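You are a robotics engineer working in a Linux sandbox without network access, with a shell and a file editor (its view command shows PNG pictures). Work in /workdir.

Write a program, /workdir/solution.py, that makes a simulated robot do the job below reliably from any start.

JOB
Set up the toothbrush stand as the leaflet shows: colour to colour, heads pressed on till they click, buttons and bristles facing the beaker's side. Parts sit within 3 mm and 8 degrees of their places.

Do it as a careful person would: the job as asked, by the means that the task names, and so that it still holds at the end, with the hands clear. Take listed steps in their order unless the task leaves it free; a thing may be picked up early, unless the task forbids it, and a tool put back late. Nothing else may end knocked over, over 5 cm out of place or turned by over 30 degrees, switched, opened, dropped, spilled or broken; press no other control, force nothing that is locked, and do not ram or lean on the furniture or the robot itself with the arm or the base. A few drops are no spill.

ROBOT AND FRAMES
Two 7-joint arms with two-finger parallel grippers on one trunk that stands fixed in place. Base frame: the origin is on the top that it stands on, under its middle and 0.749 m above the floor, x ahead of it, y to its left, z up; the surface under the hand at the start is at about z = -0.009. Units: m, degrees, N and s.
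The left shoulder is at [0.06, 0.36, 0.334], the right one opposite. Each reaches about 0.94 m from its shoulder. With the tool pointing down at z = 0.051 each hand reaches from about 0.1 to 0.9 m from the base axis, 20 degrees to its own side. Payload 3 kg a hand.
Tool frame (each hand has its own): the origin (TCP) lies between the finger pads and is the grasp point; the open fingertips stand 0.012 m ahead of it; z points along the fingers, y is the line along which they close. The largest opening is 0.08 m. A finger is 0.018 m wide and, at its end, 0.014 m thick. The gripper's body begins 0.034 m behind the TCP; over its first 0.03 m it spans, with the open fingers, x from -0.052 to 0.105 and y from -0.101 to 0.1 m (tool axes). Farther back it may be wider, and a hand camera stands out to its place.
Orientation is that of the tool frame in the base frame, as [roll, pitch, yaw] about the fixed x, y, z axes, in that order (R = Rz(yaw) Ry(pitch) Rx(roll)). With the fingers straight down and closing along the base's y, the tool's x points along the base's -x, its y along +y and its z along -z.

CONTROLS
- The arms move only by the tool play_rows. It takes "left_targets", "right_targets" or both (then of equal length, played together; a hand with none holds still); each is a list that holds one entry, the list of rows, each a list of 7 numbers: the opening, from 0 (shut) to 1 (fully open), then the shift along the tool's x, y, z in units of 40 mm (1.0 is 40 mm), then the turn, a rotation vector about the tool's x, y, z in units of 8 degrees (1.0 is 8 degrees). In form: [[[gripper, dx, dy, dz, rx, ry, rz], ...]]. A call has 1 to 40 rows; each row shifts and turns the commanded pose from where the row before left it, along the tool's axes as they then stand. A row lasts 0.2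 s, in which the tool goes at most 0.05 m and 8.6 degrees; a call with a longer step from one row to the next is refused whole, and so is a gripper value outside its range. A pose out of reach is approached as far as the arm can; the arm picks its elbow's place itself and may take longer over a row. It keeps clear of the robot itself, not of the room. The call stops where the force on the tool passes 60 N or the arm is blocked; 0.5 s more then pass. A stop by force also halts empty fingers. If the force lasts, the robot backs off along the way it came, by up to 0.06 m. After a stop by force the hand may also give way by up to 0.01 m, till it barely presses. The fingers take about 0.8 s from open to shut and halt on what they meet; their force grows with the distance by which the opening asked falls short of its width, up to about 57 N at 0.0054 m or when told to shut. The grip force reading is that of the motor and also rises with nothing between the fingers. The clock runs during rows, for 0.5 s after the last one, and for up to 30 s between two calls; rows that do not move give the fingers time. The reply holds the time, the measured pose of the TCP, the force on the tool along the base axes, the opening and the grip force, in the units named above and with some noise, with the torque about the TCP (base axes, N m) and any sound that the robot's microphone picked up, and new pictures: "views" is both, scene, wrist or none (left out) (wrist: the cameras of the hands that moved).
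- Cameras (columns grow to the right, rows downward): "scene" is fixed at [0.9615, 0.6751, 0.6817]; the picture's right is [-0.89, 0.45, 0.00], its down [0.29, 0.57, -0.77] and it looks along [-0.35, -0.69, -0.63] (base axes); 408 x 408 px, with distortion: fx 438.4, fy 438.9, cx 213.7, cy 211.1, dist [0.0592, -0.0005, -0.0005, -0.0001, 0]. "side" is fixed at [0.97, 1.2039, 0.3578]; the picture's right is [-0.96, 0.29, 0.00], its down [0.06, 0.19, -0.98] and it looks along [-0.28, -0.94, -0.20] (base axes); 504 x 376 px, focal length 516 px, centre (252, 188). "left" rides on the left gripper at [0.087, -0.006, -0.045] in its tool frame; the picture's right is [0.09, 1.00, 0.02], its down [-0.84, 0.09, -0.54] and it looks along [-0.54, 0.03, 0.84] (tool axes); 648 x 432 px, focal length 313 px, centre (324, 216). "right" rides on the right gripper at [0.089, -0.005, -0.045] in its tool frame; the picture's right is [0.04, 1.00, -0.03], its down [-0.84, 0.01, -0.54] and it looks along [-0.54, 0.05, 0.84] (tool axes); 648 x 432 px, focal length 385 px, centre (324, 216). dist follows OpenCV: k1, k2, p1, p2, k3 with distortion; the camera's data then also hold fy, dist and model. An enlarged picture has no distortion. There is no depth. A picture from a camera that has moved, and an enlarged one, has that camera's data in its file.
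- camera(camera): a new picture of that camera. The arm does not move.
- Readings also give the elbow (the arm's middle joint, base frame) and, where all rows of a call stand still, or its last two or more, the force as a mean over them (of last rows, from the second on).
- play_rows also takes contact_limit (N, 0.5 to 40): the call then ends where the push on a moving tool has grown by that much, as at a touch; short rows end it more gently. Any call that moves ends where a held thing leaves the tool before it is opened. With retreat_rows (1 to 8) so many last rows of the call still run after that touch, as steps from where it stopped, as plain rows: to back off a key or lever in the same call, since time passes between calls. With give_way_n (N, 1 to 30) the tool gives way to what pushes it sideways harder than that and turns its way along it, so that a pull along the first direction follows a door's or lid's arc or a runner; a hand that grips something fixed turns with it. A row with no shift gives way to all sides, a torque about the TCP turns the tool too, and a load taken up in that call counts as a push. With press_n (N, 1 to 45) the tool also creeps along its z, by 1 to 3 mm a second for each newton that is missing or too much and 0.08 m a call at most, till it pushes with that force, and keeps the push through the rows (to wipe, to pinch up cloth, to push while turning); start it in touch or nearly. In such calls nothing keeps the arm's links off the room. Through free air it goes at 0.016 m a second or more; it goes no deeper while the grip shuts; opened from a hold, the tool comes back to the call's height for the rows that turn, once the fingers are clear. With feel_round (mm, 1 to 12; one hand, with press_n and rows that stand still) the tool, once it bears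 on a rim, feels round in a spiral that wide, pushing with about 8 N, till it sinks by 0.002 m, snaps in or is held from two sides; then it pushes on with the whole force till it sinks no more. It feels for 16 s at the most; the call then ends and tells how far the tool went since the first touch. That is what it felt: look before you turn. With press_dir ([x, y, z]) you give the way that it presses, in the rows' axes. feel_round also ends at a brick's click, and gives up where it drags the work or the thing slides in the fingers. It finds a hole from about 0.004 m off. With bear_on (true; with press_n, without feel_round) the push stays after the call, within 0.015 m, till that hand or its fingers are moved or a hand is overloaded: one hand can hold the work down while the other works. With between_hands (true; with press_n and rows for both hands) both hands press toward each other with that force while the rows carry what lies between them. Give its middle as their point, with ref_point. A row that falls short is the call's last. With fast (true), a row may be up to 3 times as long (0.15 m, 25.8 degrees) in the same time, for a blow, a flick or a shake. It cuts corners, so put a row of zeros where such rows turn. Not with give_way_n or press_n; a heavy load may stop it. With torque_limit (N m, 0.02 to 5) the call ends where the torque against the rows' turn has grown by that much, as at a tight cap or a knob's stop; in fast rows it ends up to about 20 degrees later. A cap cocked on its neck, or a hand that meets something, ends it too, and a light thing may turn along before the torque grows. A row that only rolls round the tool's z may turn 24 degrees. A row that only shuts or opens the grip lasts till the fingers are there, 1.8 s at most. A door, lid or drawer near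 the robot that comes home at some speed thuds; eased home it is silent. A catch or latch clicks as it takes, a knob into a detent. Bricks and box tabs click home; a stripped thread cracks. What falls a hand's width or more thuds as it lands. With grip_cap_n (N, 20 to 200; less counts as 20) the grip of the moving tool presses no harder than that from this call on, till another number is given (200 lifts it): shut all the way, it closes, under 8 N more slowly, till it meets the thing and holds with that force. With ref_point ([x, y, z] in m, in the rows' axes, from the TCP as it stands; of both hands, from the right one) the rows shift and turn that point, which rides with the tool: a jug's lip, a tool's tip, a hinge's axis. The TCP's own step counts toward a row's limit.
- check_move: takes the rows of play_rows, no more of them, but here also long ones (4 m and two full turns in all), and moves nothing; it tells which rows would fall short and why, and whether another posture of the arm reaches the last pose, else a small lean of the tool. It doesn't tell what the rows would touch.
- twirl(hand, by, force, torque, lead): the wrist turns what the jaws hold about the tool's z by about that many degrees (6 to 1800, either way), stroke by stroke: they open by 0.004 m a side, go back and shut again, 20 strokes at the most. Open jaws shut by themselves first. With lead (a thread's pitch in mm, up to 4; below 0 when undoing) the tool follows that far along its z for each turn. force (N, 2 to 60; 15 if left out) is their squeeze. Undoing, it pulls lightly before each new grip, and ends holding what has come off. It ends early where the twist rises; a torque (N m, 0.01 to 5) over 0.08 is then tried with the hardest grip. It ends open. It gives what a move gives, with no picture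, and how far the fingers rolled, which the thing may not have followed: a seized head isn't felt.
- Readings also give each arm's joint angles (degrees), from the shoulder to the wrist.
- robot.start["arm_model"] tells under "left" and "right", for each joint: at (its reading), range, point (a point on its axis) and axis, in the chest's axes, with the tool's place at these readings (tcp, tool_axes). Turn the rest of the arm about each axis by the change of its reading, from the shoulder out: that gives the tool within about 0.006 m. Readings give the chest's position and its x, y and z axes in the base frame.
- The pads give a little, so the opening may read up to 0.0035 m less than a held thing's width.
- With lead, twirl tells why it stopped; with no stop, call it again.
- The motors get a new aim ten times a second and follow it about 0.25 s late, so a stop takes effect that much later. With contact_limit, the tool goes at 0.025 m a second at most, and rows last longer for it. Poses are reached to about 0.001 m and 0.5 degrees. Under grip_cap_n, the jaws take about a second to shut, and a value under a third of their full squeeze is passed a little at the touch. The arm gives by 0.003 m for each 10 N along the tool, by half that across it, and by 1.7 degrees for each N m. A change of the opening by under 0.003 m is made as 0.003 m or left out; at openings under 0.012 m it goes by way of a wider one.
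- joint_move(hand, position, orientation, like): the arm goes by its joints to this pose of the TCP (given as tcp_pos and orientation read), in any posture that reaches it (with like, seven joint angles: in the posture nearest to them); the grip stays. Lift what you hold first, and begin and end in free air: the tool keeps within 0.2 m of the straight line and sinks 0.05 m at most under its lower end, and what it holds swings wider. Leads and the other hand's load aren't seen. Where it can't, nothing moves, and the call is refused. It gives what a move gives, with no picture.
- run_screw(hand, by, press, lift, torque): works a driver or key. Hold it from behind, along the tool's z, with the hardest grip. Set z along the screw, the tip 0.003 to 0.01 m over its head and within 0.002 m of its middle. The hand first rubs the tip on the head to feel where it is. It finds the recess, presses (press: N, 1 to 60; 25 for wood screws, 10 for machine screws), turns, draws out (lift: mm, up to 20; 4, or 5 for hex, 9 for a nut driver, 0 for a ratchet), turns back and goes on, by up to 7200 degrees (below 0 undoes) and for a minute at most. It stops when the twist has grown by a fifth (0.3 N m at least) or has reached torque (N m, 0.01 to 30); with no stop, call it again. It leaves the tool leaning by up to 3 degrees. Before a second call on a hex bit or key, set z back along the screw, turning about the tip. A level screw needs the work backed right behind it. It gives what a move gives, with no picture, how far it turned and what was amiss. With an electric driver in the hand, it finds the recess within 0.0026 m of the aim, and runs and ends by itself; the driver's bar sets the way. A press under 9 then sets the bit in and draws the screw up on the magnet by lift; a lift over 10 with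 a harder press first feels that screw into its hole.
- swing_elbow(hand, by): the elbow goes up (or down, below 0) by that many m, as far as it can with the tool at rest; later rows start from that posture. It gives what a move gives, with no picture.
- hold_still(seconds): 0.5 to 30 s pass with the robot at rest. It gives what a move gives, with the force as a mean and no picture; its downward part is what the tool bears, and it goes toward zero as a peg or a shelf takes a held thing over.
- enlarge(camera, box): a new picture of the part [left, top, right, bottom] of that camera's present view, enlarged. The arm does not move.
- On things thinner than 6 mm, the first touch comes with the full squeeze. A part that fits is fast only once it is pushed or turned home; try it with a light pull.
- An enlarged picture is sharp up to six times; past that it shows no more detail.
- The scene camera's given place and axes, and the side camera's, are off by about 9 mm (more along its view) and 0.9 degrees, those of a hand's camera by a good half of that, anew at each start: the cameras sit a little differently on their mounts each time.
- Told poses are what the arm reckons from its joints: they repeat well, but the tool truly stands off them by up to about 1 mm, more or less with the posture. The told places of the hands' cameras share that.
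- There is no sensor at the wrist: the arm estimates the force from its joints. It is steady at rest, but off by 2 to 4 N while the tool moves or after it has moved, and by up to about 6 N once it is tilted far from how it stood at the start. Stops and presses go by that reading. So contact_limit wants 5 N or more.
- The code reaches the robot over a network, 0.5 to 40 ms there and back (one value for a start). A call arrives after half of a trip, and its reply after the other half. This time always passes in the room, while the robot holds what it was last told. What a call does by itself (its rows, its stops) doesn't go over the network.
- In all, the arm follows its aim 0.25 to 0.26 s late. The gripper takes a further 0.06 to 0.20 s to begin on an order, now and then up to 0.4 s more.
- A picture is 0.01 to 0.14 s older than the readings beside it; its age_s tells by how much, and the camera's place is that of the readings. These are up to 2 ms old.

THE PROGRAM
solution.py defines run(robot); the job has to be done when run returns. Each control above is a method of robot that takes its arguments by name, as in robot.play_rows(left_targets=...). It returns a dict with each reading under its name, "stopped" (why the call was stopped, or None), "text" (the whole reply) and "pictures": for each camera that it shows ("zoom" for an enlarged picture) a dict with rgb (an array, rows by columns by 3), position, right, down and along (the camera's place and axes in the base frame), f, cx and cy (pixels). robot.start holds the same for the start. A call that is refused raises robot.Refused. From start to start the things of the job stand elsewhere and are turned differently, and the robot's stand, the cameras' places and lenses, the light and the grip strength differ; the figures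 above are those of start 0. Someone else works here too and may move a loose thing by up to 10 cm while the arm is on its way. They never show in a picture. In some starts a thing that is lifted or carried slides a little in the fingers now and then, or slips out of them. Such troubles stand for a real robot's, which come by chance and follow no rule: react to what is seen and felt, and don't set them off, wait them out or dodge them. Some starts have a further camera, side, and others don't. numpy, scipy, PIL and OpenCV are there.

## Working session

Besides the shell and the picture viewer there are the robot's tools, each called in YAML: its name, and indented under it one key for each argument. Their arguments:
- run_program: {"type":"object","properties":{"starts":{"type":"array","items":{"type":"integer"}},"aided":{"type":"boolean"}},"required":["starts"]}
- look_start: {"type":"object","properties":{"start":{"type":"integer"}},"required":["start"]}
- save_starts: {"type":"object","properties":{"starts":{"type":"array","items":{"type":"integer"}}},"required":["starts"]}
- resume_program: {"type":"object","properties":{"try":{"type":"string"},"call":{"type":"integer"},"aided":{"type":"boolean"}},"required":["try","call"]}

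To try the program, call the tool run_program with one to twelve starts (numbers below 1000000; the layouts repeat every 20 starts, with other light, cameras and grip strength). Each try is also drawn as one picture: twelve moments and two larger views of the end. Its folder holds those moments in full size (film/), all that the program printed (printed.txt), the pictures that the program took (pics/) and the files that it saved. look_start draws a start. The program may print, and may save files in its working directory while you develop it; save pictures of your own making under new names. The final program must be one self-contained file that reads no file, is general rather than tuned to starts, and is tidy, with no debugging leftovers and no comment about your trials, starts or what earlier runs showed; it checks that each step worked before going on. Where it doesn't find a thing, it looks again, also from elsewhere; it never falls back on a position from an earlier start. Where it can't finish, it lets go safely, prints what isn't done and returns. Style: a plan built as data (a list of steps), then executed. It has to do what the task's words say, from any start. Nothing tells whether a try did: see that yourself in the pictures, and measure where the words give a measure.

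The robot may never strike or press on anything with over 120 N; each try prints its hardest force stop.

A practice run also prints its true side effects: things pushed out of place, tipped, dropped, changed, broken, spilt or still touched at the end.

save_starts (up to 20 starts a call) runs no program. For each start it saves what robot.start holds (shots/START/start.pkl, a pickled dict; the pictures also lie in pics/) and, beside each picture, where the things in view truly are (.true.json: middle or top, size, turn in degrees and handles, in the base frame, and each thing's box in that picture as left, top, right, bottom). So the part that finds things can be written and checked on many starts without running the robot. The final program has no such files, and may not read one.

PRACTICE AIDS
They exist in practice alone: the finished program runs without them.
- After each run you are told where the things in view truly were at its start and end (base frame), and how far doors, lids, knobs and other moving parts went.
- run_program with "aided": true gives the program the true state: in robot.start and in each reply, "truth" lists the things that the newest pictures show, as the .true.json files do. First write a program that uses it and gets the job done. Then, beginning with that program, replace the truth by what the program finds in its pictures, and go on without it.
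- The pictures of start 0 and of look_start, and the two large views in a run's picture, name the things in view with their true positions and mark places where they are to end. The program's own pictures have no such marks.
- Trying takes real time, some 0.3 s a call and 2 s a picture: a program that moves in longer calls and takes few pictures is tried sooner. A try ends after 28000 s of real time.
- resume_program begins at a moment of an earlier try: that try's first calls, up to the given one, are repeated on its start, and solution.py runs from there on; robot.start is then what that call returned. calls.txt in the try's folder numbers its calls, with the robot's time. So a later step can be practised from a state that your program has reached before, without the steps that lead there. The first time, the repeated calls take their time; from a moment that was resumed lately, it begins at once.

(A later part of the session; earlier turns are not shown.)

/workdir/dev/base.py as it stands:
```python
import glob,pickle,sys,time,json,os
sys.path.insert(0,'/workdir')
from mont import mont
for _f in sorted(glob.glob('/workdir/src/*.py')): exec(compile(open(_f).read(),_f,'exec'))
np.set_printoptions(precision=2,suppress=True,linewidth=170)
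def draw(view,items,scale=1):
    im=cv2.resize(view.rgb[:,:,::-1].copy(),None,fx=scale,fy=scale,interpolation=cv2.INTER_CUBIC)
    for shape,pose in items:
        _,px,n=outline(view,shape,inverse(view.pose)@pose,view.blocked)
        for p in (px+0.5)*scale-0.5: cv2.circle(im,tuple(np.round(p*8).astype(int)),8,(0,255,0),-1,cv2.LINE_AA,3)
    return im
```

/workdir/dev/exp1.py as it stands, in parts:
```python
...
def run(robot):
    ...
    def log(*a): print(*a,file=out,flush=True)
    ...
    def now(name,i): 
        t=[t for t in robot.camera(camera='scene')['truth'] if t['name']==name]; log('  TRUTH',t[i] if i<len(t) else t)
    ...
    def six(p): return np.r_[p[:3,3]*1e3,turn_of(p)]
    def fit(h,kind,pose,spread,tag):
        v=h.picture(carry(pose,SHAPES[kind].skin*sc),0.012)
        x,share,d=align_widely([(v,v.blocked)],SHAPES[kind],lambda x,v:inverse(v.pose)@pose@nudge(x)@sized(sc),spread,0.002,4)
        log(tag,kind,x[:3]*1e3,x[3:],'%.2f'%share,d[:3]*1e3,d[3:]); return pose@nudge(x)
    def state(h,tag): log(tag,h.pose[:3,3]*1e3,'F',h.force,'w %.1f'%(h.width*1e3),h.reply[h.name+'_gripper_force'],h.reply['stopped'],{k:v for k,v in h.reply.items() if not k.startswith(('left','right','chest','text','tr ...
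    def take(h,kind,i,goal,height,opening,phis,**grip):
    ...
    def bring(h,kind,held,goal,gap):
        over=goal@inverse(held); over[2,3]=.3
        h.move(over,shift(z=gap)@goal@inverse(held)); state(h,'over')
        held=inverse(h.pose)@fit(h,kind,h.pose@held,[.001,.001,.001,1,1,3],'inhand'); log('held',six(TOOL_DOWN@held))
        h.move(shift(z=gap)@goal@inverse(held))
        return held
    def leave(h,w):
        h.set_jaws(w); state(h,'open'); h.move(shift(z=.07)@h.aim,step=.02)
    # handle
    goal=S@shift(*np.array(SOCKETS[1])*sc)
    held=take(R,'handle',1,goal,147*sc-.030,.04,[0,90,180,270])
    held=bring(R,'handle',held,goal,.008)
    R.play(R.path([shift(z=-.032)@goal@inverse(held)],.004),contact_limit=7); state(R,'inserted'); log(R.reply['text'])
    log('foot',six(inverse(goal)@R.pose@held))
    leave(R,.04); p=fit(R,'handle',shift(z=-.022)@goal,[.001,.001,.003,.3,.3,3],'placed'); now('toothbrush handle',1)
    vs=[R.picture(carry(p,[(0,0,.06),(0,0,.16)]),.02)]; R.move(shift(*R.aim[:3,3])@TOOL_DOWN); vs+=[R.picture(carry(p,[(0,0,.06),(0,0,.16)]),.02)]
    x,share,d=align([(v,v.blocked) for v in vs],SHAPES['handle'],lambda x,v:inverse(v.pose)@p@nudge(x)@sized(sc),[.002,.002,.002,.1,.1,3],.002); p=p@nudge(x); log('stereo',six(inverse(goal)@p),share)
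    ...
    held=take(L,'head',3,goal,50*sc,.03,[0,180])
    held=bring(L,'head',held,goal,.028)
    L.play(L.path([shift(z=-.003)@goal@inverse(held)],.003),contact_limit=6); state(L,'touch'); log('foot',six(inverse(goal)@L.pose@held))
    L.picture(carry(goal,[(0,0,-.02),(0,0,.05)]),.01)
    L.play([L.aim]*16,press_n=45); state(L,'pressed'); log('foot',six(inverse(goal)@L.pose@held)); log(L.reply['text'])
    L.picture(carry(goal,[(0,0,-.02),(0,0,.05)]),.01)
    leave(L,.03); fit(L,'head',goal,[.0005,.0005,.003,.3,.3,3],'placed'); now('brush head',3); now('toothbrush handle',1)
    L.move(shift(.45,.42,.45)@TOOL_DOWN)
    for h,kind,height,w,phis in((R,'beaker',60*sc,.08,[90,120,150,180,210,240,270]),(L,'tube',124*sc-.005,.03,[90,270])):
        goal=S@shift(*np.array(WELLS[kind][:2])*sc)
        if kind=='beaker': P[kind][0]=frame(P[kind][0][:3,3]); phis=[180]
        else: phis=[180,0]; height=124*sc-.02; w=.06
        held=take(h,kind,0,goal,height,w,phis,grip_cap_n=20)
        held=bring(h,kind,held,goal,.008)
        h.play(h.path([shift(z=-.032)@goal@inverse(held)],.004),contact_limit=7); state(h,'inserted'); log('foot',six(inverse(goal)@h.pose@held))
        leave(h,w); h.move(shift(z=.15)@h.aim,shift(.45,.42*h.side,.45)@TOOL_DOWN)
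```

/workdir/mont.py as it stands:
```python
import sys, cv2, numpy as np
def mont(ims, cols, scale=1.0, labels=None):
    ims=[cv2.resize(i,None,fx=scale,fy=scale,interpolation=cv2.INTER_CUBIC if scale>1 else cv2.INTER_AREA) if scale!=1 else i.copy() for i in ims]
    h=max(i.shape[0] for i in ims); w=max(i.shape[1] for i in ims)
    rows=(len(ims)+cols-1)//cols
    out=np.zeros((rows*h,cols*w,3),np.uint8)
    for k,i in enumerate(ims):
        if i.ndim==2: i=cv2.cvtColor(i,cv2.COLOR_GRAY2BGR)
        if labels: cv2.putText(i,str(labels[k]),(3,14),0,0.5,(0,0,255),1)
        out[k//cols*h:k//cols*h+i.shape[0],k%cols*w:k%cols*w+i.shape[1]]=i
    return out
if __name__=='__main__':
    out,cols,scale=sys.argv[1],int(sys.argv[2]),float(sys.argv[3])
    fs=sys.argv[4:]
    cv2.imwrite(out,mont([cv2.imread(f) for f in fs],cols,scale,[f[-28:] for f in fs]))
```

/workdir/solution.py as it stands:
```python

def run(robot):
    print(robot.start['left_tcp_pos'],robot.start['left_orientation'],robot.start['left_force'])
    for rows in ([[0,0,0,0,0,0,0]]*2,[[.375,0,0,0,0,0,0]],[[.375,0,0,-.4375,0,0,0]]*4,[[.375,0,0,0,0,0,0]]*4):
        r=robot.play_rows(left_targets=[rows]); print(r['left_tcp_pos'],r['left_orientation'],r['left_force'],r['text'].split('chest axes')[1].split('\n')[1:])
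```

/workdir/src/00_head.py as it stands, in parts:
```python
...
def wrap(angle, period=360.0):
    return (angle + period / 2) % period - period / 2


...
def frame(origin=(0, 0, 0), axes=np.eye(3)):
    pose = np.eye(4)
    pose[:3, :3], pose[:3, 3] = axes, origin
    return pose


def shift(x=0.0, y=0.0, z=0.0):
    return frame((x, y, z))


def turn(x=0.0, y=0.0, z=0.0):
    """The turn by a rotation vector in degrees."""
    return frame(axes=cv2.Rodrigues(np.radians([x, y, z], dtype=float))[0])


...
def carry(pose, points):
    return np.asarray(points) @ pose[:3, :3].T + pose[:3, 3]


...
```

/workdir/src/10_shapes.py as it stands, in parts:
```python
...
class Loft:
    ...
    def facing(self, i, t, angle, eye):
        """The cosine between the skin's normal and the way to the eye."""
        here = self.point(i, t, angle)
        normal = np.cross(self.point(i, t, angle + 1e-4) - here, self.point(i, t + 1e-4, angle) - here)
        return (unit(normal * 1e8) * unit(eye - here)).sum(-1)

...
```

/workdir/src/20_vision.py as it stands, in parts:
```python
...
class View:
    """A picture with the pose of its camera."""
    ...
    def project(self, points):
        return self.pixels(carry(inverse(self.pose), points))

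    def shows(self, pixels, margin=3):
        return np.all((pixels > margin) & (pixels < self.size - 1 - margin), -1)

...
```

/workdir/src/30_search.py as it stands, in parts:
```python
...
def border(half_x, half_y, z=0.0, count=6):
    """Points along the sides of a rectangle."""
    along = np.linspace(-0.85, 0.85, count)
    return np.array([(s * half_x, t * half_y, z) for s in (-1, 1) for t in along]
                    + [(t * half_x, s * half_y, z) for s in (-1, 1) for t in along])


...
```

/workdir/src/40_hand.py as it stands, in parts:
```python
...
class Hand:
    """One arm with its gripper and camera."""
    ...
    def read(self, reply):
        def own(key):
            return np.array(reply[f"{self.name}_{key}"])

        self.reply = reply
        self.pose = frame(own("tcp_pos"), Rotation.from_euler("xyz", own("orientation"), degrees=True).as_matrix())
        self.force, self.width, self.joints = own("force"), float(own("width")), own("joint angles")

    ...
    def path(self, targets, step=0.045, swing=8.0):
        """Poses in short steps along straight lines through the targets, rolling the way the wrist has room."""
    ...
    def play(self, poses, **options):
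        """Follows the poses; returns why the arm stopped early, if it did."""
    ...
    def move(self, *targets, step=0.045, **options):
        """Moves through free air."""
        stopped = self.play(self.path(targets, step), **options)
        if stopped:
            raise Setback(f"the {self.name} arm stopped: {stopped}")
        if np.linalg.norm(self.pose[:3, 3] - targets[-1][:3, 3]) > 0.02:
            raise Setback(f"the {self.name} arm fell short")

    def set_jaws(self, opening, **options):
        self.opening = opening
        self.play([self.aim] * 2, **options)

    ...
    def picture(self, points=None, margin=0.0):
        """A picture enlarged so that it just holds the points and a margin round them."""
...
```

resume_program:
  try: "009_start20"
  call: 43
  aided: true

```text
start 20: the program ran to its end; ended at 66 s after 4 calls; force stops 0; side effects: the hand isn't clear of brush head3; picture: runs/010_start20/film.png
truly, at the start (base frame, m): toothbrush stand middle [0.537, -0.004, 0.006], turned 92.0 degrees; toothbrush handle middle [0.537, -0.341, 0.074], turned -21.0 degrees; marker ring middle [0.622, 0.266, 0.0], turned 173.0 degrees; toothbrush handle middle [0.545, -0.243, 0.074], turned -22.0 degrees; marker ring middle [0.705, 0.289, -0.004], turned -179.0 degrees; toothbrush handle middle [0.48, -0.233, 0.074], turned 146.0 degrees; marker ring middle [0.661, 0.319, 0.0], turned -179.0 degrees; toothbrush handle middle [0.482, -0.283, 0.074], turned -124.0 degrees; marker ring middle [0.594, 0.403, -0.004], turned -95.0 degrees; rinsing beaker middle [0.635, -0.293, 0.035], turned 137.0 degrees; travel toothpaste middle [0.477, 0.279, 0.062], turned 25.0 degrees; brush head middle [0.533, 0.21, 0.033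], turned 98.0 degrees; brush head middle [0.565, 0.231, 0.033], turned 114.0 degrees; brush head middle [0.567, 0.283, 0.033], turned 62.0 degrees; brush head middle [0.557, 0.321, 0.033], turned 101.0 degrees; brush head tray middle [0.555, 0.262, -0.001], turned 87.0 degrees
truly, at the end (base frame, m): toothbrush stand middle [0.537, -0.004, 0.006], turned 92.0 degrees; toothbrush handle middle [0.537, -0.341, 0.074], turned -21.0 degrees; marker ring middle [0.622, 0.266, 0.0], turned 173.0 degrees; toothbrush handle middle [0.496, -0.037, 0.078], turned 92.0 degrees; marker ring middle [0.705, 0.289, -0.004], turned -179.0 degrees; toothbrush handle middle [0.48, -0.233, 0.074], turned 146.0 degrees; marker ring middle [0.661, 0.319, 0.0], turned -179.0 degrees; toothbrush handle middle [0.482, -0.283, 0.074], turned -124.0 degrees; marker ring middle [0.495, -0.037, 0.131], turned -91.0 degrees; rinsing beaker middle [0.635, -0.293, 0.035], turned 137.0 degrees; travel toothpaste middle [0.477, 0.279, 0.062], turned 25.0 degrees; brush head middle [0.533, 0.21, 0.033], turned 98.0 degrees; brush head middle [0.564, 0.23, 0.033], turned 112.0 degrees; brush head middle [0.575, 0.239, 0.003], turned -171.0 degrees; brush head middle [0.497, -0.036, 0.173], turned 91.0 degrees; leaflet middle [0.244, -0.09, 0.124], turned 100.0 degrees
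[0.5013, -0.0388, 0.1893] [179.0, -0.3, 2.1] [-2.5, 2.5, 45.8]
[0.5013, -0.0388, 0.1893] [179.0, -0.3, 2.1] [-2.4, 2.4, 45.8] []
[0.5011, -0.0384, 0.1895] [179.1, -0.3, 2.1] [0.8, -1.0, -1.1] []
[0.4982, -0.0348, 0.2348] [178.9, 0.4, 2.1] [0.2, 0.9, -2.3] []
[0.4983, -0.0349, 0.2347] [178.9, 0.4, 2.1] [0.2, 0.8, -2.3] []
```

```bash
cd /workdir
cat > dev/exp2.py <<'E'

import pickle
def run(robot):
    C=pickle.load(open('/workdir/dev/cals.pkl','rb'))['runs/007_start20/survey.pkl']
    L,R=Hand(robot,'left'),Hand(robot,'right'); L.correction=C['left']; R.correction=C['right']
    L.opening=.02; out=[]
    for yaw in (90,0):
        L.move(shift(.55,.08,.36)@turn(z=yaw)@TOOL_DOWN)
        if yaw==90: R.move(R.facing(np.array([.55,.08,.37]),.25,90,4))
        for m in (.035,.11):
            v=R.picture(carry(L.pose,(0,0,-.015 if m<.1 else -.05)),m); out.append((v.rgb,v.pose,v.f,v.centre,L.pose,L.width))
    pickle.dump(out,open('h.pkl','wb'))
E
cat src/*.py dev/exp2.py > solution.py; ls runs/004_start0 runs/005_start0 runs/002_start2; python3 - <<'E'
import pickle
for f in ('004_start0','005_start0'):
    D=pickle.load(open(f'/workdir/runs/{f}/log.pkl','rb')); print([(i,d.get('tag')) for i,d in enumerate(D)] if isinstance(D,list) else D.keys())
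E
```

```text
runs/002_start2:
calls.txt
film
film.png
pics
printed.txt
solution.py

runs/004_start0:
calls.txt
film
film.png
log.pkl
pics
printed.txt
solution.py

runs/005_start0:
calls.txt
film
film.png
log.pkl
pics
printed.txt
solution.py
[(0, 'overL'), (1, 'stand'), (2, 'stand2'), (3, 'hole'), (4, 'hole'), (5, 'hole'), (6, 'h'), (7, 'h'), (8, 'h'), (9, 'hd'), (10, 'hd'), (11, 'hd'), (12, 'r'), (13, 't'), (14, 'hd'), (15, 'hd'), (16, 'r'), (17, 't'), (18, 'grip'), (19, 'grip'), (20, 'grip'), (21, 'grip'), (22, 'grip')]
[(0, 'cal'), (1, 'cal'), (2, 'cal'), (3, 'cal'), (4, 'cal'), (5, 'cal'), (6, 'cal'), (7, 'handle'), (8, 'handle'), (9, 'beaker'), (10, 'handle'), (11, 'handle'), (12, 'beaker'), (13, 'handle'), (14, 'handle'), (15, 'beaker'), (16, 'handle'), (17, 'handle'), (18, 'beaker'), (19, 'cal'), (20, 'cal'), (21, 'cal'), (22, 'cal'), (23, 'cal'), (24, 'cal'), (25, 'cal'), (26, 'head'), (27, 'ring'), (28, 'tube'), (29, 'head'), (30, 'ring'), (31, 'tube'), (32, 'head'), (33, 'ring'), (34, 'tube'), (35, 'head'), (36, 'ring'), (37, 'tube'), (38, 'head'), (39, 'ring'), (40, 'tube'), (41, 'grip'), (42, 'grip'), (43, 'grip')]
```

```bash
cd /workdir && python3 - <<'E'
s=open('dev/exp1.py').read()
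a=s.index("    # handle"); b=s.index("    # ring"); c=s.index("    for h,kind,height,w,phis in")
new=s[:a]+'''    L.opening=.02; outp=[]
    try:
      for yaw in (-90,0):
        L.move(shift(.55,.12,.36)@turn(z=yaw)@TOOL_DOWN)
        if yaw==-90: R.move(shift(.55,-.25,.4)@turn(z=90)@TOOL_DOWN,R.facing(np.array([.55,.12,.37]),.33,90,4))
        for m in (.035,.11):
            v=R.picture(carry(L.pose,(0,0,-.015 if m<.1 else -.05)),m); outp.append((v.rgb,v.pose,v.f,v.centre,L.pose,L.width))
    except Setback as e: log(e)
    pickle.dump(outp,open('h.pkl','wb'))
    R.move(shift(.5,-.3,.4)@TOOL_DOWN); L.move(shift(.45,.42,.45)@TOOL_DOWN)
'''+s[a:b]+'''
    spot=shift(.5,.45,-.009)
    held=take(L,'head',0,spot,63*sc,.02,[0,90,180,270])
    held=bring(L,'head',held,spot,.01)
    L.play(L.path([shift(z=-.004)@spot@inverse(held)],.003),contact_limit=6); state(L,'touch'); leave(L,.03)
    spot=fit(L,'head',spot,[.002,.002,.0003,.2,.2,3],'hover')
    for z,a in((50,0),(46,0),(40,0),(50,45),(50,90),(63,90),(63,45)):
        L.move(shift(z=.04)@spot@shift(z=z*sc)@turn(z=a)@TOOL_DOWN)
        spot=fit(L,'head',spot,[.003,.003,.0003,.2,.2,10],'hover')
        L.move(spot@shift(z=z*sc)@turn(z=a)@TOOL_DOWN,step=.015); L.set_jaws(0); state(L,'shut %d %d'%(z,a)); leave(L,.03)
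    P['head'][0]=fit(L,'head',spot,[.003,.003,.0003,.2,.2,10],'hover'); now('brush head',0)
    goal=p@shift(z=127*sc)
    held=take(L,'head',0,goal,50*sc,.03,[0])
    held=bring(L,'head',held,goal,.04)
    p=fit(L,'handle',p,[.001,.001,.0001,.1,.1,.1],'again'); goal=p@shift(z=127*sc)
    for off in (0,.5,1,1.5,2,2.5,3,4,-1,-2,-3,0):
        L.move(shift(0,off*MM,.028)@goal@inverse(held),step=.01); log('off',off,six(inverse(goal)@L.pose@held))
        L.play(L.path([shift(0,off*MM,-.003)@goal@inverse(held)],.003),contact_limit=6); log('   foot',six(inverse(goal)@L.pose@held),L.force,L.reply.get('heard'))
        L.picture(carry(goal,[(0,0,-.02),(0,0,.05)]),.01)
        L.move(shift(0,off*MM,.04)@goal@inverse(held),step=.005)
        p=fit(L,'handle',p,[.001,.001,.0001,.1,.1,.1],'   again'); goal=p@shift(z=127*sc)
    L.move(shift(0,0,.028)@goal@inverse(held),step=.01)
    L.play(L.path([shift(0,0,-.003)@goal@inverse(held)],.003),contact_limit=6)
    for n in (8,14,20,26,32,38,45,3):
        L.play([L.aim]*8,press_n=n); log(n,'foot',six(inverse(goal)@L.pose@held),L.force,L.reply.get('heard'),L.reply['stopped'])
    leave(L,.03); state(L,'left'); log(L.aim[:3,3]); L.move(shift(.45,.42,.45)@TOOL_DOWN)
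'''+s[c:]
open('dev/exp3.py','w').write(new)
E
cat src/*.py dev/exp3.py > solution.py
```

```text
(no output)
```

run_program:
  starts: [20]
  aided: true

```text
start 20: the program ran to its end; ended at 236 s after 188 calls; force stops 0; side effects: none; picture: runs/011_start20/film.png
truly, at the start (base frame, m): toothbrush stand middle [0.537, -0.004, 0.006], turned 92.0 degrees; toothbrush handle middle [0.537, -0.341, 0.074], turned -21.0 degrees; marker ring middle [0.622, 0.266, 0.0], turned 173.0 degrees; toothbrush handle middle [0.545, -0.243, 0.074], turned -22.0 degrees; marker ring middle [0.705, 0.289, -0.004], turned -179.0 degrees; toothbrush handle middle [0.48, -0.233, 0.074], turned 146.0 degrees; marker ring middle [0.661, 0.319, 0.0], turned -179.0 degrees; toothbrush handle middle [0.482, -0.283, 0.074], turned -124.0 degrees; marker ring middle [0.594, 0.403, -0.004], turned -95.0 degrees; rinsing beaker middle [0.635, -0.293, 0.035], turned 137.0 degrees; travel toothpaste middle [0.477, 0.279, 0.062], turned 25.0 degrees; brush head middle [0.533, 0.21, 0.033], turned 98.0 degrees; brush head middle [0.565, 0.231, 0.033], turned 114.0 degrees; brush head middle [0.567, 0.283, 0.033], turned 62.0 degrees; brush head middle [0.557, 0.321, 0.033], turned 101.0 degrees; brush head tray middle [0.555, 0.262, -0.001], turned 87.0 degrees
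truly, at the end (base frame, m): toothbrush stand middle [0.537, -0.004, 0.006], turned 92.0 degrees; toothbrush handle middle [0.537, -0.341, 0.074], turned -21.0 degrees; marker ring middle [0.622, 0.266, 0.0], turned 173.0 degrees; toothbrush handle middle [0.496, -0.037, 0.078], turned 91.0 degrees; marker ring middle [0.705, 0.289, -0.004], turned -179.0 degrees; toothbrush handle middle [0.48, -0.233, 0.074], turned 146.0 degrees; marker ring middle [0.661, 0.319, 0.0], turned -179.0 degrees; toothbrush handle middle [0.482, -0.283, 0.074], turned -124.0 degrees; marker ring middle [0.594, 0.403, -0.004], turned -95.0 degrees; rinsing beaker middle [0.572, -0.065, 0.049], turned 138.0 degrees; travel toothpaste middle [0.566, 0.059, 0.07], turned 93.0 degrees; brush head middle [0.498, -0.037, 0.173], turned 92.0 degrees; brush head middle [0.565, 0.231, 0.033], turned 114.0 degrees; brush head middle [0.567, 0.283, 0.033], turned 62.0 degrees; brush head middle [0.557, 0.321, 0.033], turned 101.0 degrees
```

```bash
cd /workdir && grep -v '^left_\|^right_\|^chest\|^stopped\|^lifted\|^over\|^down\|^open' runs/011_start20/log.txt | sed 's/stopped in row.*got/STOP/' | cut -c1-150
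```

```text
grasp handle 90 [4.   5.07 4.   5.07] [ 0.92 -1.25 -0.93  0.68]
hover handle [ 0.67 -0.13  0.71] [-0.14  0.05  1.55] 0.92 [0.07 0.17 0.2 ] [0.09 0.04 0.68]
shut [ 544.9 -243.9  123.1] F [ 0.1  0.5 -0.1] w 20.6 47.0 None {'clock': 20.3}
inhand handle [-0.04 -0.64 -0.18] [-0.24  0.58 -0.52] 0.80 [0.08 0.17 0.14] [0.12 0.05 0.63]
held [  -0.79    0.71 -127.56    0.43    0.87  -90.67]
inserted [495.8 -35.9 127.5] F [1.1 1.4 1.5] w 20.6 46.9 STOP {'clock': 29.5}
clock: 29.5
right joints allow a turn about the tool's z of: [180.0, -190.0]
foot [  0.56   0.84 -20.97   0.02  -0.07  -0.21]
placed handle [ 0.07 -0.16  0.82] [-0.24 -0.04  0.44] 0.83 [0.08 0.27 0.33] [0.16 0.04 0.65]
  TRUTH {'name': 'toothbrush handle', 'centre': [0.496, -0.037, 0.078], 'size': [0.03, 0.026, 0.157], 'yaw': 92.0, 'tilt': 0, 'foot_top_z': [0.0, 0.15
stereo [  0.07  -1.2  -21.47  -0.1   -0.01  -0.05] 0.7269736842105263
grasp head 90 [-8.56  2.3  -8.56 -1.56] [4.46 1.81 4.46 2.36]
hover head [-1.38  0.45  0.17] [-0.19 -0.13 -0.24] 0.90 [0.06 0.17 0.23] [0.12 0.06 0.5 ]
shut [532.4 210.7  63.3] F [-1.   0.7 -0.8] w 14.3 47.0 None {'clock': 45.0}
inhand head [ 0.22  0.31 -0.11] [-0.48 -2.76 -0.18] 0.92 [0.06 0.22 0.28] [0.26 0.08 0.58]
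held [  0.1    1.02 -68.24  -2.48  -1.58 -90.1 ]
touch [505.7 449.3  59.1] F [ 0.   0.8 -1. ] w 14.3 46.7 STOP {'clock': 52.3}
hover head [ 4.26 -0.06  0.2 ] [-0.17 -0.13 -0.56] 0.90 [0.06 0.16 0.24] [0.12 0.06 0.48]
hover head [ 0.46 -0.44  0.08] [0.11 0.12 0.37] 0.84 [0.18 0.06 0.18] [0.07 0.14 0.51]
shut 50 0 [504.5 449.6  44.6] F [ 0.5 -1.  -1.9] w 7.0 46.5 None {'clock': 59.9}
hover head [-0.17 -0.37 -0.06] [-0.01  0.03  0.01] 0.81 [0.19 0.06 0.18] [0.07 0.14 0.53]
shut 46 0 [504.4 449.3  40.1] F [-0.5  0.8 -1.5] w 7.9 47.1 None {'clock': 65.5}
hover head [ 0.26  0.51 -0.07] [-0.21  0.04  0.37] 0.81 [0.19 0.06 0.16] [0.07 0.15 0.53]
shut 40 0 [504.  450.   33.9] F [ 0.  -1.3 -0.3] w 10.0 47.0 None {'clock': 71.2}
hover head [-0.21  0.52 -0.13] [ 0.05 -0.02 -0.5 ] 0.79 [0.13 0.15 0.19] [0.11 0.11 0.63]
shut 50 45 [504.3 450.2  44.3] F [ 0.3  0.  -1.5] w 7.0 46.8 None {'clock': 77.6}
hover head [-0.38  0.24  0.08] [-0.08 -0.2  -0.2 ] 0.90 [0.06 0.18 0.19] [0.14 0.06 0.53]
shut 50 90 [503.5 450.6  44.4] F [-0.7 -1.  -0.4] w 7.0 47.0 None {'clock': 84.1}
hover head [-0.3  -0.37  0.12] [-0.02 -0.    0.15] 0.92 [0.06 0.17 0.21] [0.13 0.06 0.5 ]
shut 63 90 [502.5 450.7  57.9] F [ 0.7  0.6 -0.4] w 15.0 47.0 None {'clock': 89.6}
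hover head [ 0.14 -0.06 -0.03] [ 0.13  0.1  -0.22] 0.79 [0.13 0.14 0.21] [0.11 0.11 0.62]
shut 63 45 [502.6 449.9  58.2] F [ 0.3 -0.6 -0.9] w 17.3 46.6 None {'clock': 96.1}
hover head [ 0.59 -0.15  0.08] [-0.03  0.01  0.53] 0.80 [0.12 0.13 0.24] [0.1  0.1  0.62]
  TRUTH {'name': 'brush head', 'centre': [0.506, 0.449, 0.029], 'size': [0.016, 0.019, 0.075], 'yaw': 90.0, 'tilt': 0, 'foot_top_z': [-0.009, 0.066]}
grasp head 0 [8.] [-1.1]
hover head [-0.07 -0.37 -0.01] [0.16 0.03 0.04] 0.81 [0.18 0.06 0.21] [0.07 0.13 0.58]
shut [504.1 449.5  45. ] F [0.5 0.1 1.2] w 7.0 47.4 None {'clock': 104.9}
inhand head [ 0.71 -0.14  0.13] [-0.06  0.1  -0.  ] 0.85 [0.29 0.06 0.35] [0.14 0.85 3.  ]
held [  0.88  -0.1  -53.63  -0.03   0.38  -0.12]
again handle [0.17 0.57 0.05] [ 0.    0.15 -0.  ] 0.74 [0.17 0.07 0.1 ] [0.03 0.07 0.1 ]
off 0 [-0.44  1.03 29.2  -0.14 -0.16  0.08]
   foot [ 0.16  0.33 16.5  -0.14 -0.16  0.08] [0.4 0.8 2. ] None
   again handle [-0.07  0.75  0.07] [-0.03  0.23 -0.  ] 0.73 [0.18 0.07 0.1 ] [0.03 0.07 0.1 ]
off 0.5 [-0.39  0.47 27.23 -0.01 -0.38  0.09]
   foot [ 0.37  0.27 16.23 -0.11 -0.48  0.08] [0.3 0.4 2.1] None
   again handle [0.   0.54 0.03] [-0.02  0.16 -0.  ] 0.78 [0.17 0.06 0.1 ] [0.03 0.07 0.1 ]
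off 1 [-0.94  0.83 27.78 -0.09  0.46  0.09]
   foot [-0.56  0.25 16.08 -0.09  0.46  0.09] [-0.7  0.4  1.7] None
   again handle [-0.54  0.01  0.  ] [-0.02  0.03 -0.  ] 0.78 [0.18 0.06 0.1 ] [0.03 0.07 0.1 ]
off 1.5 [-0.86  2.26 27.68  0.44  0.13 -0.41]
   foot [-0.19  1.28 16.39  0.24  0.03 -0.41] [0.4 0.3 1.6] None
   again handle [-0.39 -0.14  0.02] [-0.02  0.08 -0.  ] 0.79 [0.18 0.06 0.1 ] [0.03 0.08 0.1 ]
off 2 [-0.58  2.77 27.17  0.25 -0.06  0.1 ]
   foot [ 0.16  2.17 22.07  0.05 -0.16  0.09] [-0.1 -0.5  0. ] None
   again handle [0.06 0.1  0.01] [-0.01  0.05 -0.  ] 0.81 [0.18 0.06 0.1 ] [0.03 0.07 0.1 ]
off 2.5 [-1.08  2.48 28.36 -0.34 -0.01  0.09]
   foot [-0.9   2.5  22.06 -0.34 -0.01  0.09] [ 0.3 -2.3  0. ] None
   again handle [-0.3  -0.01  0.01] [ 0.01  0.05 -0.  ] 0.80 [0.18 0.06 0.1 ] [0.03 0.07 0.1 ]
off 3 [ 0.25  4.5  28.26  0.35  0.14  0.1 ]
   foot [ 0.07  3.23 22.05  0.35  0.14  0.1 ] [ 0.2  0.2 -1.5] None
   again handle [-0.05 -0.02  0.01] [ 0.02  0.04 -0.  ] 0.79 [0.18 0.06 0.1 ] [0.03 0.07 0.1 ]
off 4 [-0.46  4.85 27.24 -0.26  0.    0.1 ]
   foot [ 0.17  3.94 21.95 -0.26 -0.1   0.1 ] [-1.   0.7  0.6] None
   again handle [-0.    0.05  0.01] [ 0.02  0.05 -0.  ] 0.81 [0.18 0.07 0.1 ] [0.03 0.08 0.1 ]
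off -1 [-0.97 -1.15 28.01  0.02 -0.04 -0.2 ]
   foot [-0.59 -0.83 16.52  0.02 -0.04 -0.2 ] [0.  0.5 1. ] None
   again handle [-0.25 -0.82 -0.02] [-0.02  0.03 -0.  ] 0.81 [0.18 0.07 0.1 ] [0.03 0.07 0.1 ]
off -2 [-0.95 -1.57 27.13  0.04 -0.07 -0.19]
   foot [ 0.19 -1.98 16.34  0.04 -0.07 -0.19] [ 0.2 -0.2  1.9] None
   again handle [-0.16 -0.76 -0.01] [ 0.01  0.12 -0.  ] 0.76 [0.15 0.07 0.1 ] [0.03 0.06 0.1 ]
off -3 [-1.71 -3.18 27.01  0.12  0.11  0.31]
   foot [-1.44 -3.58 22.02  0.22  0.21  0.31] [-0.4 -0.6 -1. ] None
   again handle [-0.09 -0.12 -0.01] [-0.01  0.08 -0.  ] 0.82 [0.14 0.07 0.1 ] [0.03 0.06 0.1 ]
off 0 [-0.29  1.58 28.17  0.03 -0.37 -0.18]
   foot [ 0.6   0.78 16.28  0.03 -0.27 -0.18] [-0.7  0.4  1.7] None
   again handle [ 0.83  1.16 -0.03] [-0.06 -0.02 -0.  ] 0.78 [0.18 0.07 0.1 ] [0.03 0.07 0.1 ]
8 foot [-0.92 -0.79 14.89 -0.31  0.05  0.22] [0.  0.5 7.5] None None
14 foot [-0.33 -1.48  8.1  -0.31 -0.05  0.22] [ 0.5  0.1 10.7] None None
20 foot [ 0.53 -2.49  7.32 -0.51 -0.25  0.22] [-0.5  0.8 19.6] None None
26 foot [ 1.23 -2.81  6.63 -0.61 -0.35  0.21] [-0.9  0.7 25.8] None None
32 foot [ 1.54 -2.52  0.63 -0.31 -0.25  0.22] [-2.6  2.3 27.9] snap None
38 foot [ 2.21 -3.34  0.54 -0.41 -0.35  0.22] [-3.6  3.2 37.2] None None
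45 foot [ 2.59 -3.64  0.55 -0.51 -0.45  0.21] [-3.1  3.6 46.4] None None
3 foot [-0.37 -0.74  0.5  -0.31 -0.15  0.22] [-0.1 -0.7  2.4] None None
left [496.4 -36.  256.2] F [ 0.  -0.3 -1.5] w 30.0 0.1 None {'clock': 183.9}
[ 0.5  -0.04  0.26]
grasp beaker 180 [8.] [-2.04]
hover beaker [0.15 0.64 0.41] [-0.19  0.03  0.06] 0.99 [0.1  0.07 0.08] [0.06 0.06 2.97]
shut [ 635.6 -290.4   61.5] F [ 0.7 -0.2  1.4] w 57.4 19.2 None {'clock': 197.8}
inhand beaker [0.05 3.16 0.1 ] [-0.04  0.18  0.19] 0.90 [0.1  0.07 0.14] [0.07 0.12 3.  ]
held [   0.4    -1.31  -66.      0.33    0.19 -179.95]
inserted [571.7 -65.4  75. ] F [2.9 3.3 1.9] w 57.4 19.3 STOP {'clock': 206.0}
foot [ -1.1    0.89 -11.89   0.38   0.11   0.41]
grasp tube 0 [8. 8.] [-0.27 -1.73]
hover tube [1.12 0.19 0.72] [0.06 0.12 0.48] 0.89 [0.11 0.08 0.16] [0.05 0.08 0.3 ]
shut [477.7 277.  106.8] F [-0.3 -0.9 -0.1] w 44.4 18.6 None {'clock': 221.8}
inhand tube [-1.04 -0.14  0.35] [ 0.06  0.43 -0.17] 0.92 [0.3  0.09 0.61] [0.18 0.2  2.55]
held [  -1.44    0.27 -110.74    0.12    0.25   -0.29]
inserted [568.4  59.3 115.5] F [-0.1 -0.5 -0.8] w 44.4 18.8 STOP {'clock': 229.7}
foot [  0.38  -0.36 -16.15  -0.28   0.05  -0.04]
```

```bash
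cd /workdir
python3 - <<'E'
exec(open('dev/base.py').read())
D=pickle.load(open('runs/011_start20/h.pkl','rb')); ims=[]
for k,(rgb,pose,f,c,T,w) in enumerate(D):
    im=cv2.resize(rgb[:,:,::-1].copy(),None,fx=1.2,fy=1.2); 
    def pr(p): q=carry(inverse(pose)@T,np.array(p)*MM); return tuple(np.round((c+f*q[:2]/q[2]+.5)*1.2-.5).astype(int))
    st=10 if k%2==0 else 20; n=5 if k%2==0 else 6
    P=(lambda a,z:(0,a,z)) if k<2 else (lambda a,z:(a,0,z))
    for a in range(-n,n+1):
        for z in range(-6,2):
            cv2.circle(im,pr(P(a*st,z*st)),2,(0,0,255) if a==0 or z==0 else (0,200,0),-1)
    ims.append(im); print(w,carry(inverse(T),pose[:3,3]))
cv2.imwrite('v/a.png',mont(ims,2))
E
```

```text
0.0199 [-0.33 -0.01 -0.03]
0.0199 [-0.33 -0.01 -0.03]
0.0199 [ 0.01 -0.33 -0.04]
0.0199 [ 0.01 -0.33 -0.04]
```

View /workdir/v/a.png

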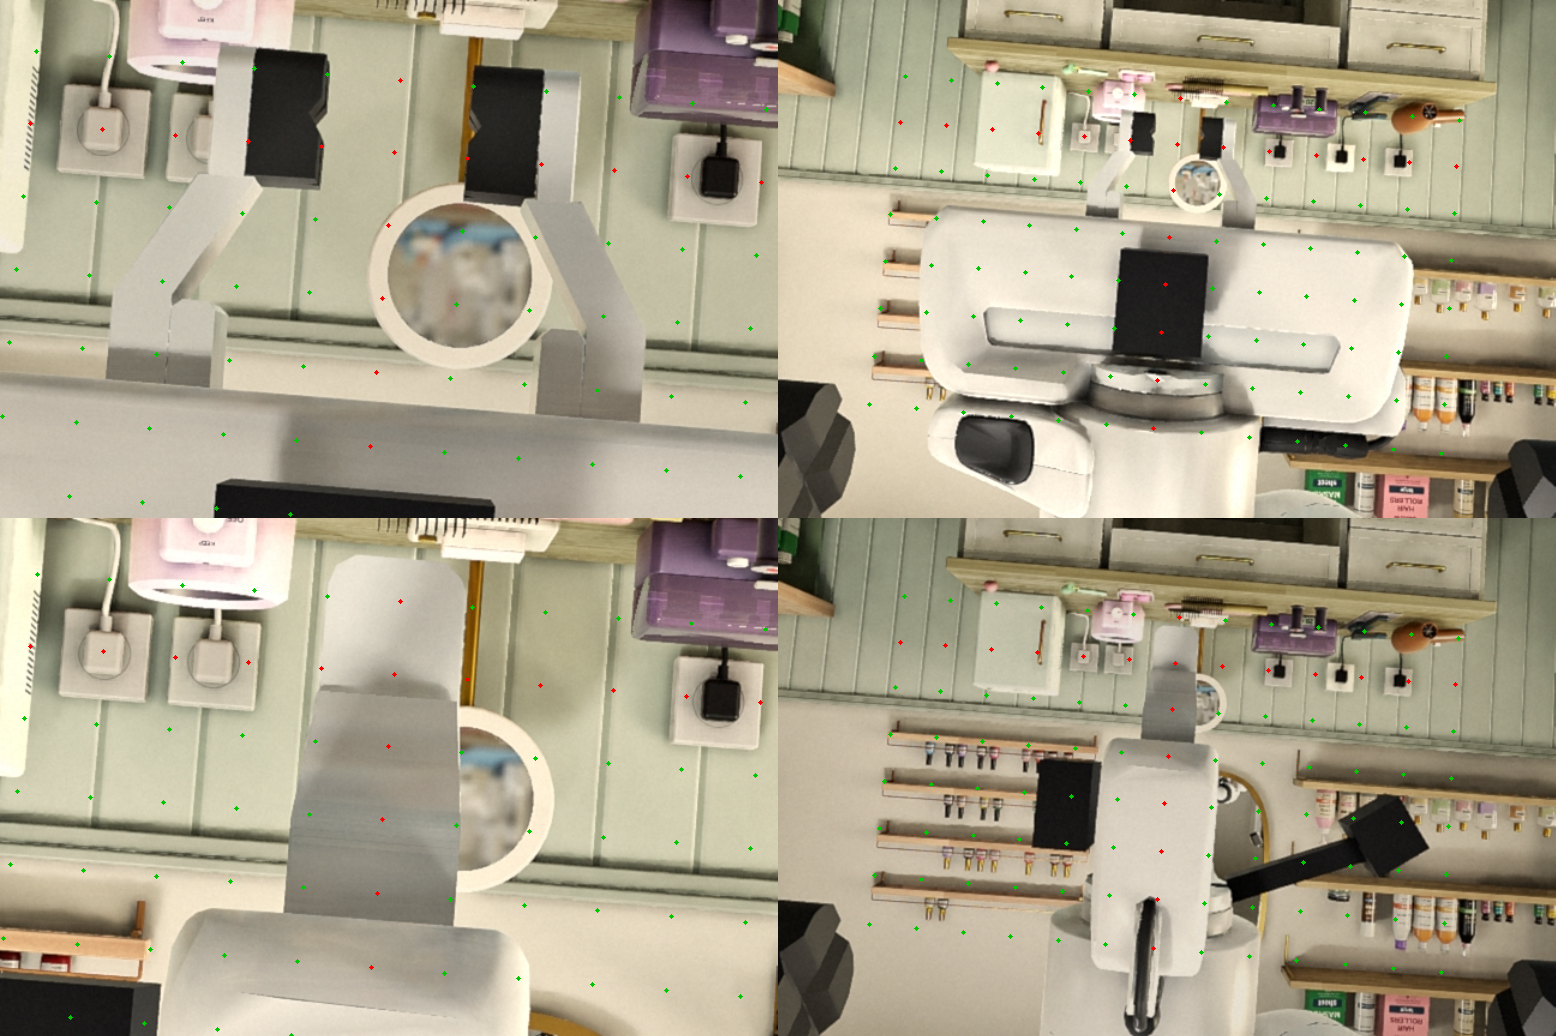

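```bash
cd /workdir && cat runs/011_start20/printed.txt | head -3; python3 - <<'E'
exec(open('dev/base.py').read())
C=pickle.load(open('dev/cals.pkl','rb'))
# hue / saturation statistics of the paints after white balance
from collections import defaultdict
for f,c in C.items():
    D=pickle.load(open(f,'rb')); L=D['log']; T=D['truth']; sc=c['sc']
    Z=[View(l['pic'],c[l['hand']]) for l in L if l['tag'] in('zone','first')]
    g=c['well']*(0.95,1.14); bal=np.array([1/g[0],1,1/g[1]])
    def hsv(P,V=Z):
        o=[]
        for v in V:
            px=v.project(P); k=v.shows(px)&(carry(inverse(v.pose),P)[:,2]>0)
            im=cv2.cvtColor((cv2.GaussianBlur(v.rgb.astype(np.float32),(0,0),.7)+4)*np.float32(bal/255),cv2.COLOR_RGB2HSV)
            if k.sum()>2: q=np.round(px[k]).astype(int); o.append(np.median(im[q[:,1],q[:,0]],0))
        o=np.array(o); return '%3d-%3d %2d-%2d'%(*np.percentile(o[:,0],(10,90)),*np.percentile(o[:,1]*100,(10,90)))
    row=[]
    a=np.linspace(0,6.28,12)
    for t in [t for t in T if t['name']=='marker ring']: row.append(hsv(np.array(t['centre'])+np.c_[8*np.cos(a),8*np.sin(a),3+0*a]*sc))
    row.append('|')
    for t in [t for t in T if t['name']=='toothbrush handle']: row.append(hsv(np.array(t['centre'])+np.c_[8*np.cos(a),8*np.sin(a),32+0*a]*sc))
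    row.append('|'); row.append(hsv(carry(c['S'],border(100,100,-28,12)[:24]*sc)))
    print(f[14:-11].rjust(2),'  '.join(row))
E
```

```text
11 177-182 26-58   30- 35 54-73  270-282 20-39   53- 55 44-56  |  176-179 44-71   27- 33 64-88  270-274 34-48   50- 54 57-77  |  215-216 29-33
12 176-184 20-57   35- 38 37-62  234-309 10-28   32- 83 19-51  |  174-176 50-80   23- 31 69-93  271-280 29-51   47- 50 70-81  |  188-193 20-25
 5 178-186 27-54   39- 42 51-65  263-267 22-31   53- 56 34-58  |  164-183 24-72   25-107 40-86  210-275 15-49   46- 55 37-82  |  193-198 20-26
 7  74-170 11-47   33- 43 24-57  127-329  8-21   53- 55 23-43  |  167-169 41-79   25- 27 52-79  270-277 28-42   44- 46 51-74  |  191-199 21-26
20 169-172 36-51   39- 44 47-55  274-282 16-24   57- 58 16-40  |  169-174 41-70   25- 29 71-82  270-282 21-39   46- 49 61-77  |  212-214 16-25
21 168-169 54-67   38- 41 25-59  154-293 12-27   51- 56 41-52  |  168-174 32-80   32- 38 47-78  273-280 26-47   46- 52 51-84  |  189-194 19-22
23 101-190 34-61   36- 45 29-65  129-267 21-33   58- 65 32-46  |  170-173 28-66   25- 34 55-83  280-284 29-48   41- 56 53-85  |  204-207 20-36
24 185-186 40-57   36- 40 59-68  269-282 24-41   50- 55 38-59  |  174-178 64-84   22- 25 69-89  266-270 40-55   47- 52 75-84  |  211-215 26-30
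26 173-176 24-53   34- 39 44-65  272-275 28-34   48- 60 25-54  |  177-179 56-73   29- 31 59-87  267-273 30-55   49- 51 63-81  |  169-197 18-21
28 169-177  9-46   24- 33 25-55  272-290 16-30   38- 45 26-47  |  173-175 59-79   25- 29 71-88  263-265 38-55   48- 52 63-78  |  197-198 23-29
29 163-167 25-49   32- 40 40-55  132-295 11-24   41- 51 13-38  |  161-162 56-75   22- 24 60-76  267-272 29-45   40- 46 54-76  |  147-194 16-19
30 175-176 46-53   30- 35 49-67  262-265 16-30   53- 58 45-57  |  177-180 47-72   24- 28 67-82  264-267 38-49   48- 51 61-75  |  151-199 18-29
33 179-180 34-55   35- 39 33-60  275-278 18-34   50- 55 19-48  |  176-179 55-77   25- 27 68-86  169-270 16-52   50- 52 59-77  |  205-207 20-21
35 176-181 31-58   26- 36 47-67  259-264 33-40   53- 59 50-55  |  172-174 44-81   22- 28 72-89  265-271 41-51   48- 53 61-80  |  182-187 22-29
37 174-178 27-54   38- 46 23-46  280-303 11-32   61- 73 11-32  |  174-178 48-66   29- 31 65-82  280-282 30-44   49- 51 59-77  |  180-185 15-20
38 172-174 56-63   25- 31 58-69  260-263 23-28   50- 56 48-58  |  175-177 66-78   22- 30 62-81  225-260 22-56   49- 54 60-72  |  195-196 29-32
```

```bash
cd /workdir && python3 - <<'E'
exec(open('dev/base.py').read())
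C=pickle.load(open('dev/cals.pkl','rb'))
f='runs/007_start20/survey.pkl'; c=C[f]; D=pickle.load(open(f,'rb')); L=D['log']
ims=[l['pic']['rgb'][:,:,::-1] for l in L if l['tag'] in('first','zone')]+[L[2]['pic']['rgb'][:,:,::-1]]
cv2.imwrite('v/a.png',mont(ims,3,0.8))
import glob
for s in range(20):
    T={}
    for g in glob.glob(f'shots/{s}/pics/*.true.json'):
        for t in json.load(open(g))['things']: T[t['name']]=t
    if 'leaflet' in T:
        l=T['leaflet']; st=T['toothbrush stand']; Lp=frame(l['centre'])@turn(z=l['yaw']-90)
        print(s,l['centre'],l['size'],l['yaw']-90,l['tilt'],*[(carry(inverse(Lp),T[n]['centre'])[:2]*1e3).astype(int).tolist()+[wrap(T[n]['yaw']-l['yaw'])] for n in('toothbrush stand','brush head tray','handle tray') if n in T])
E
```

```text
(no output)
```

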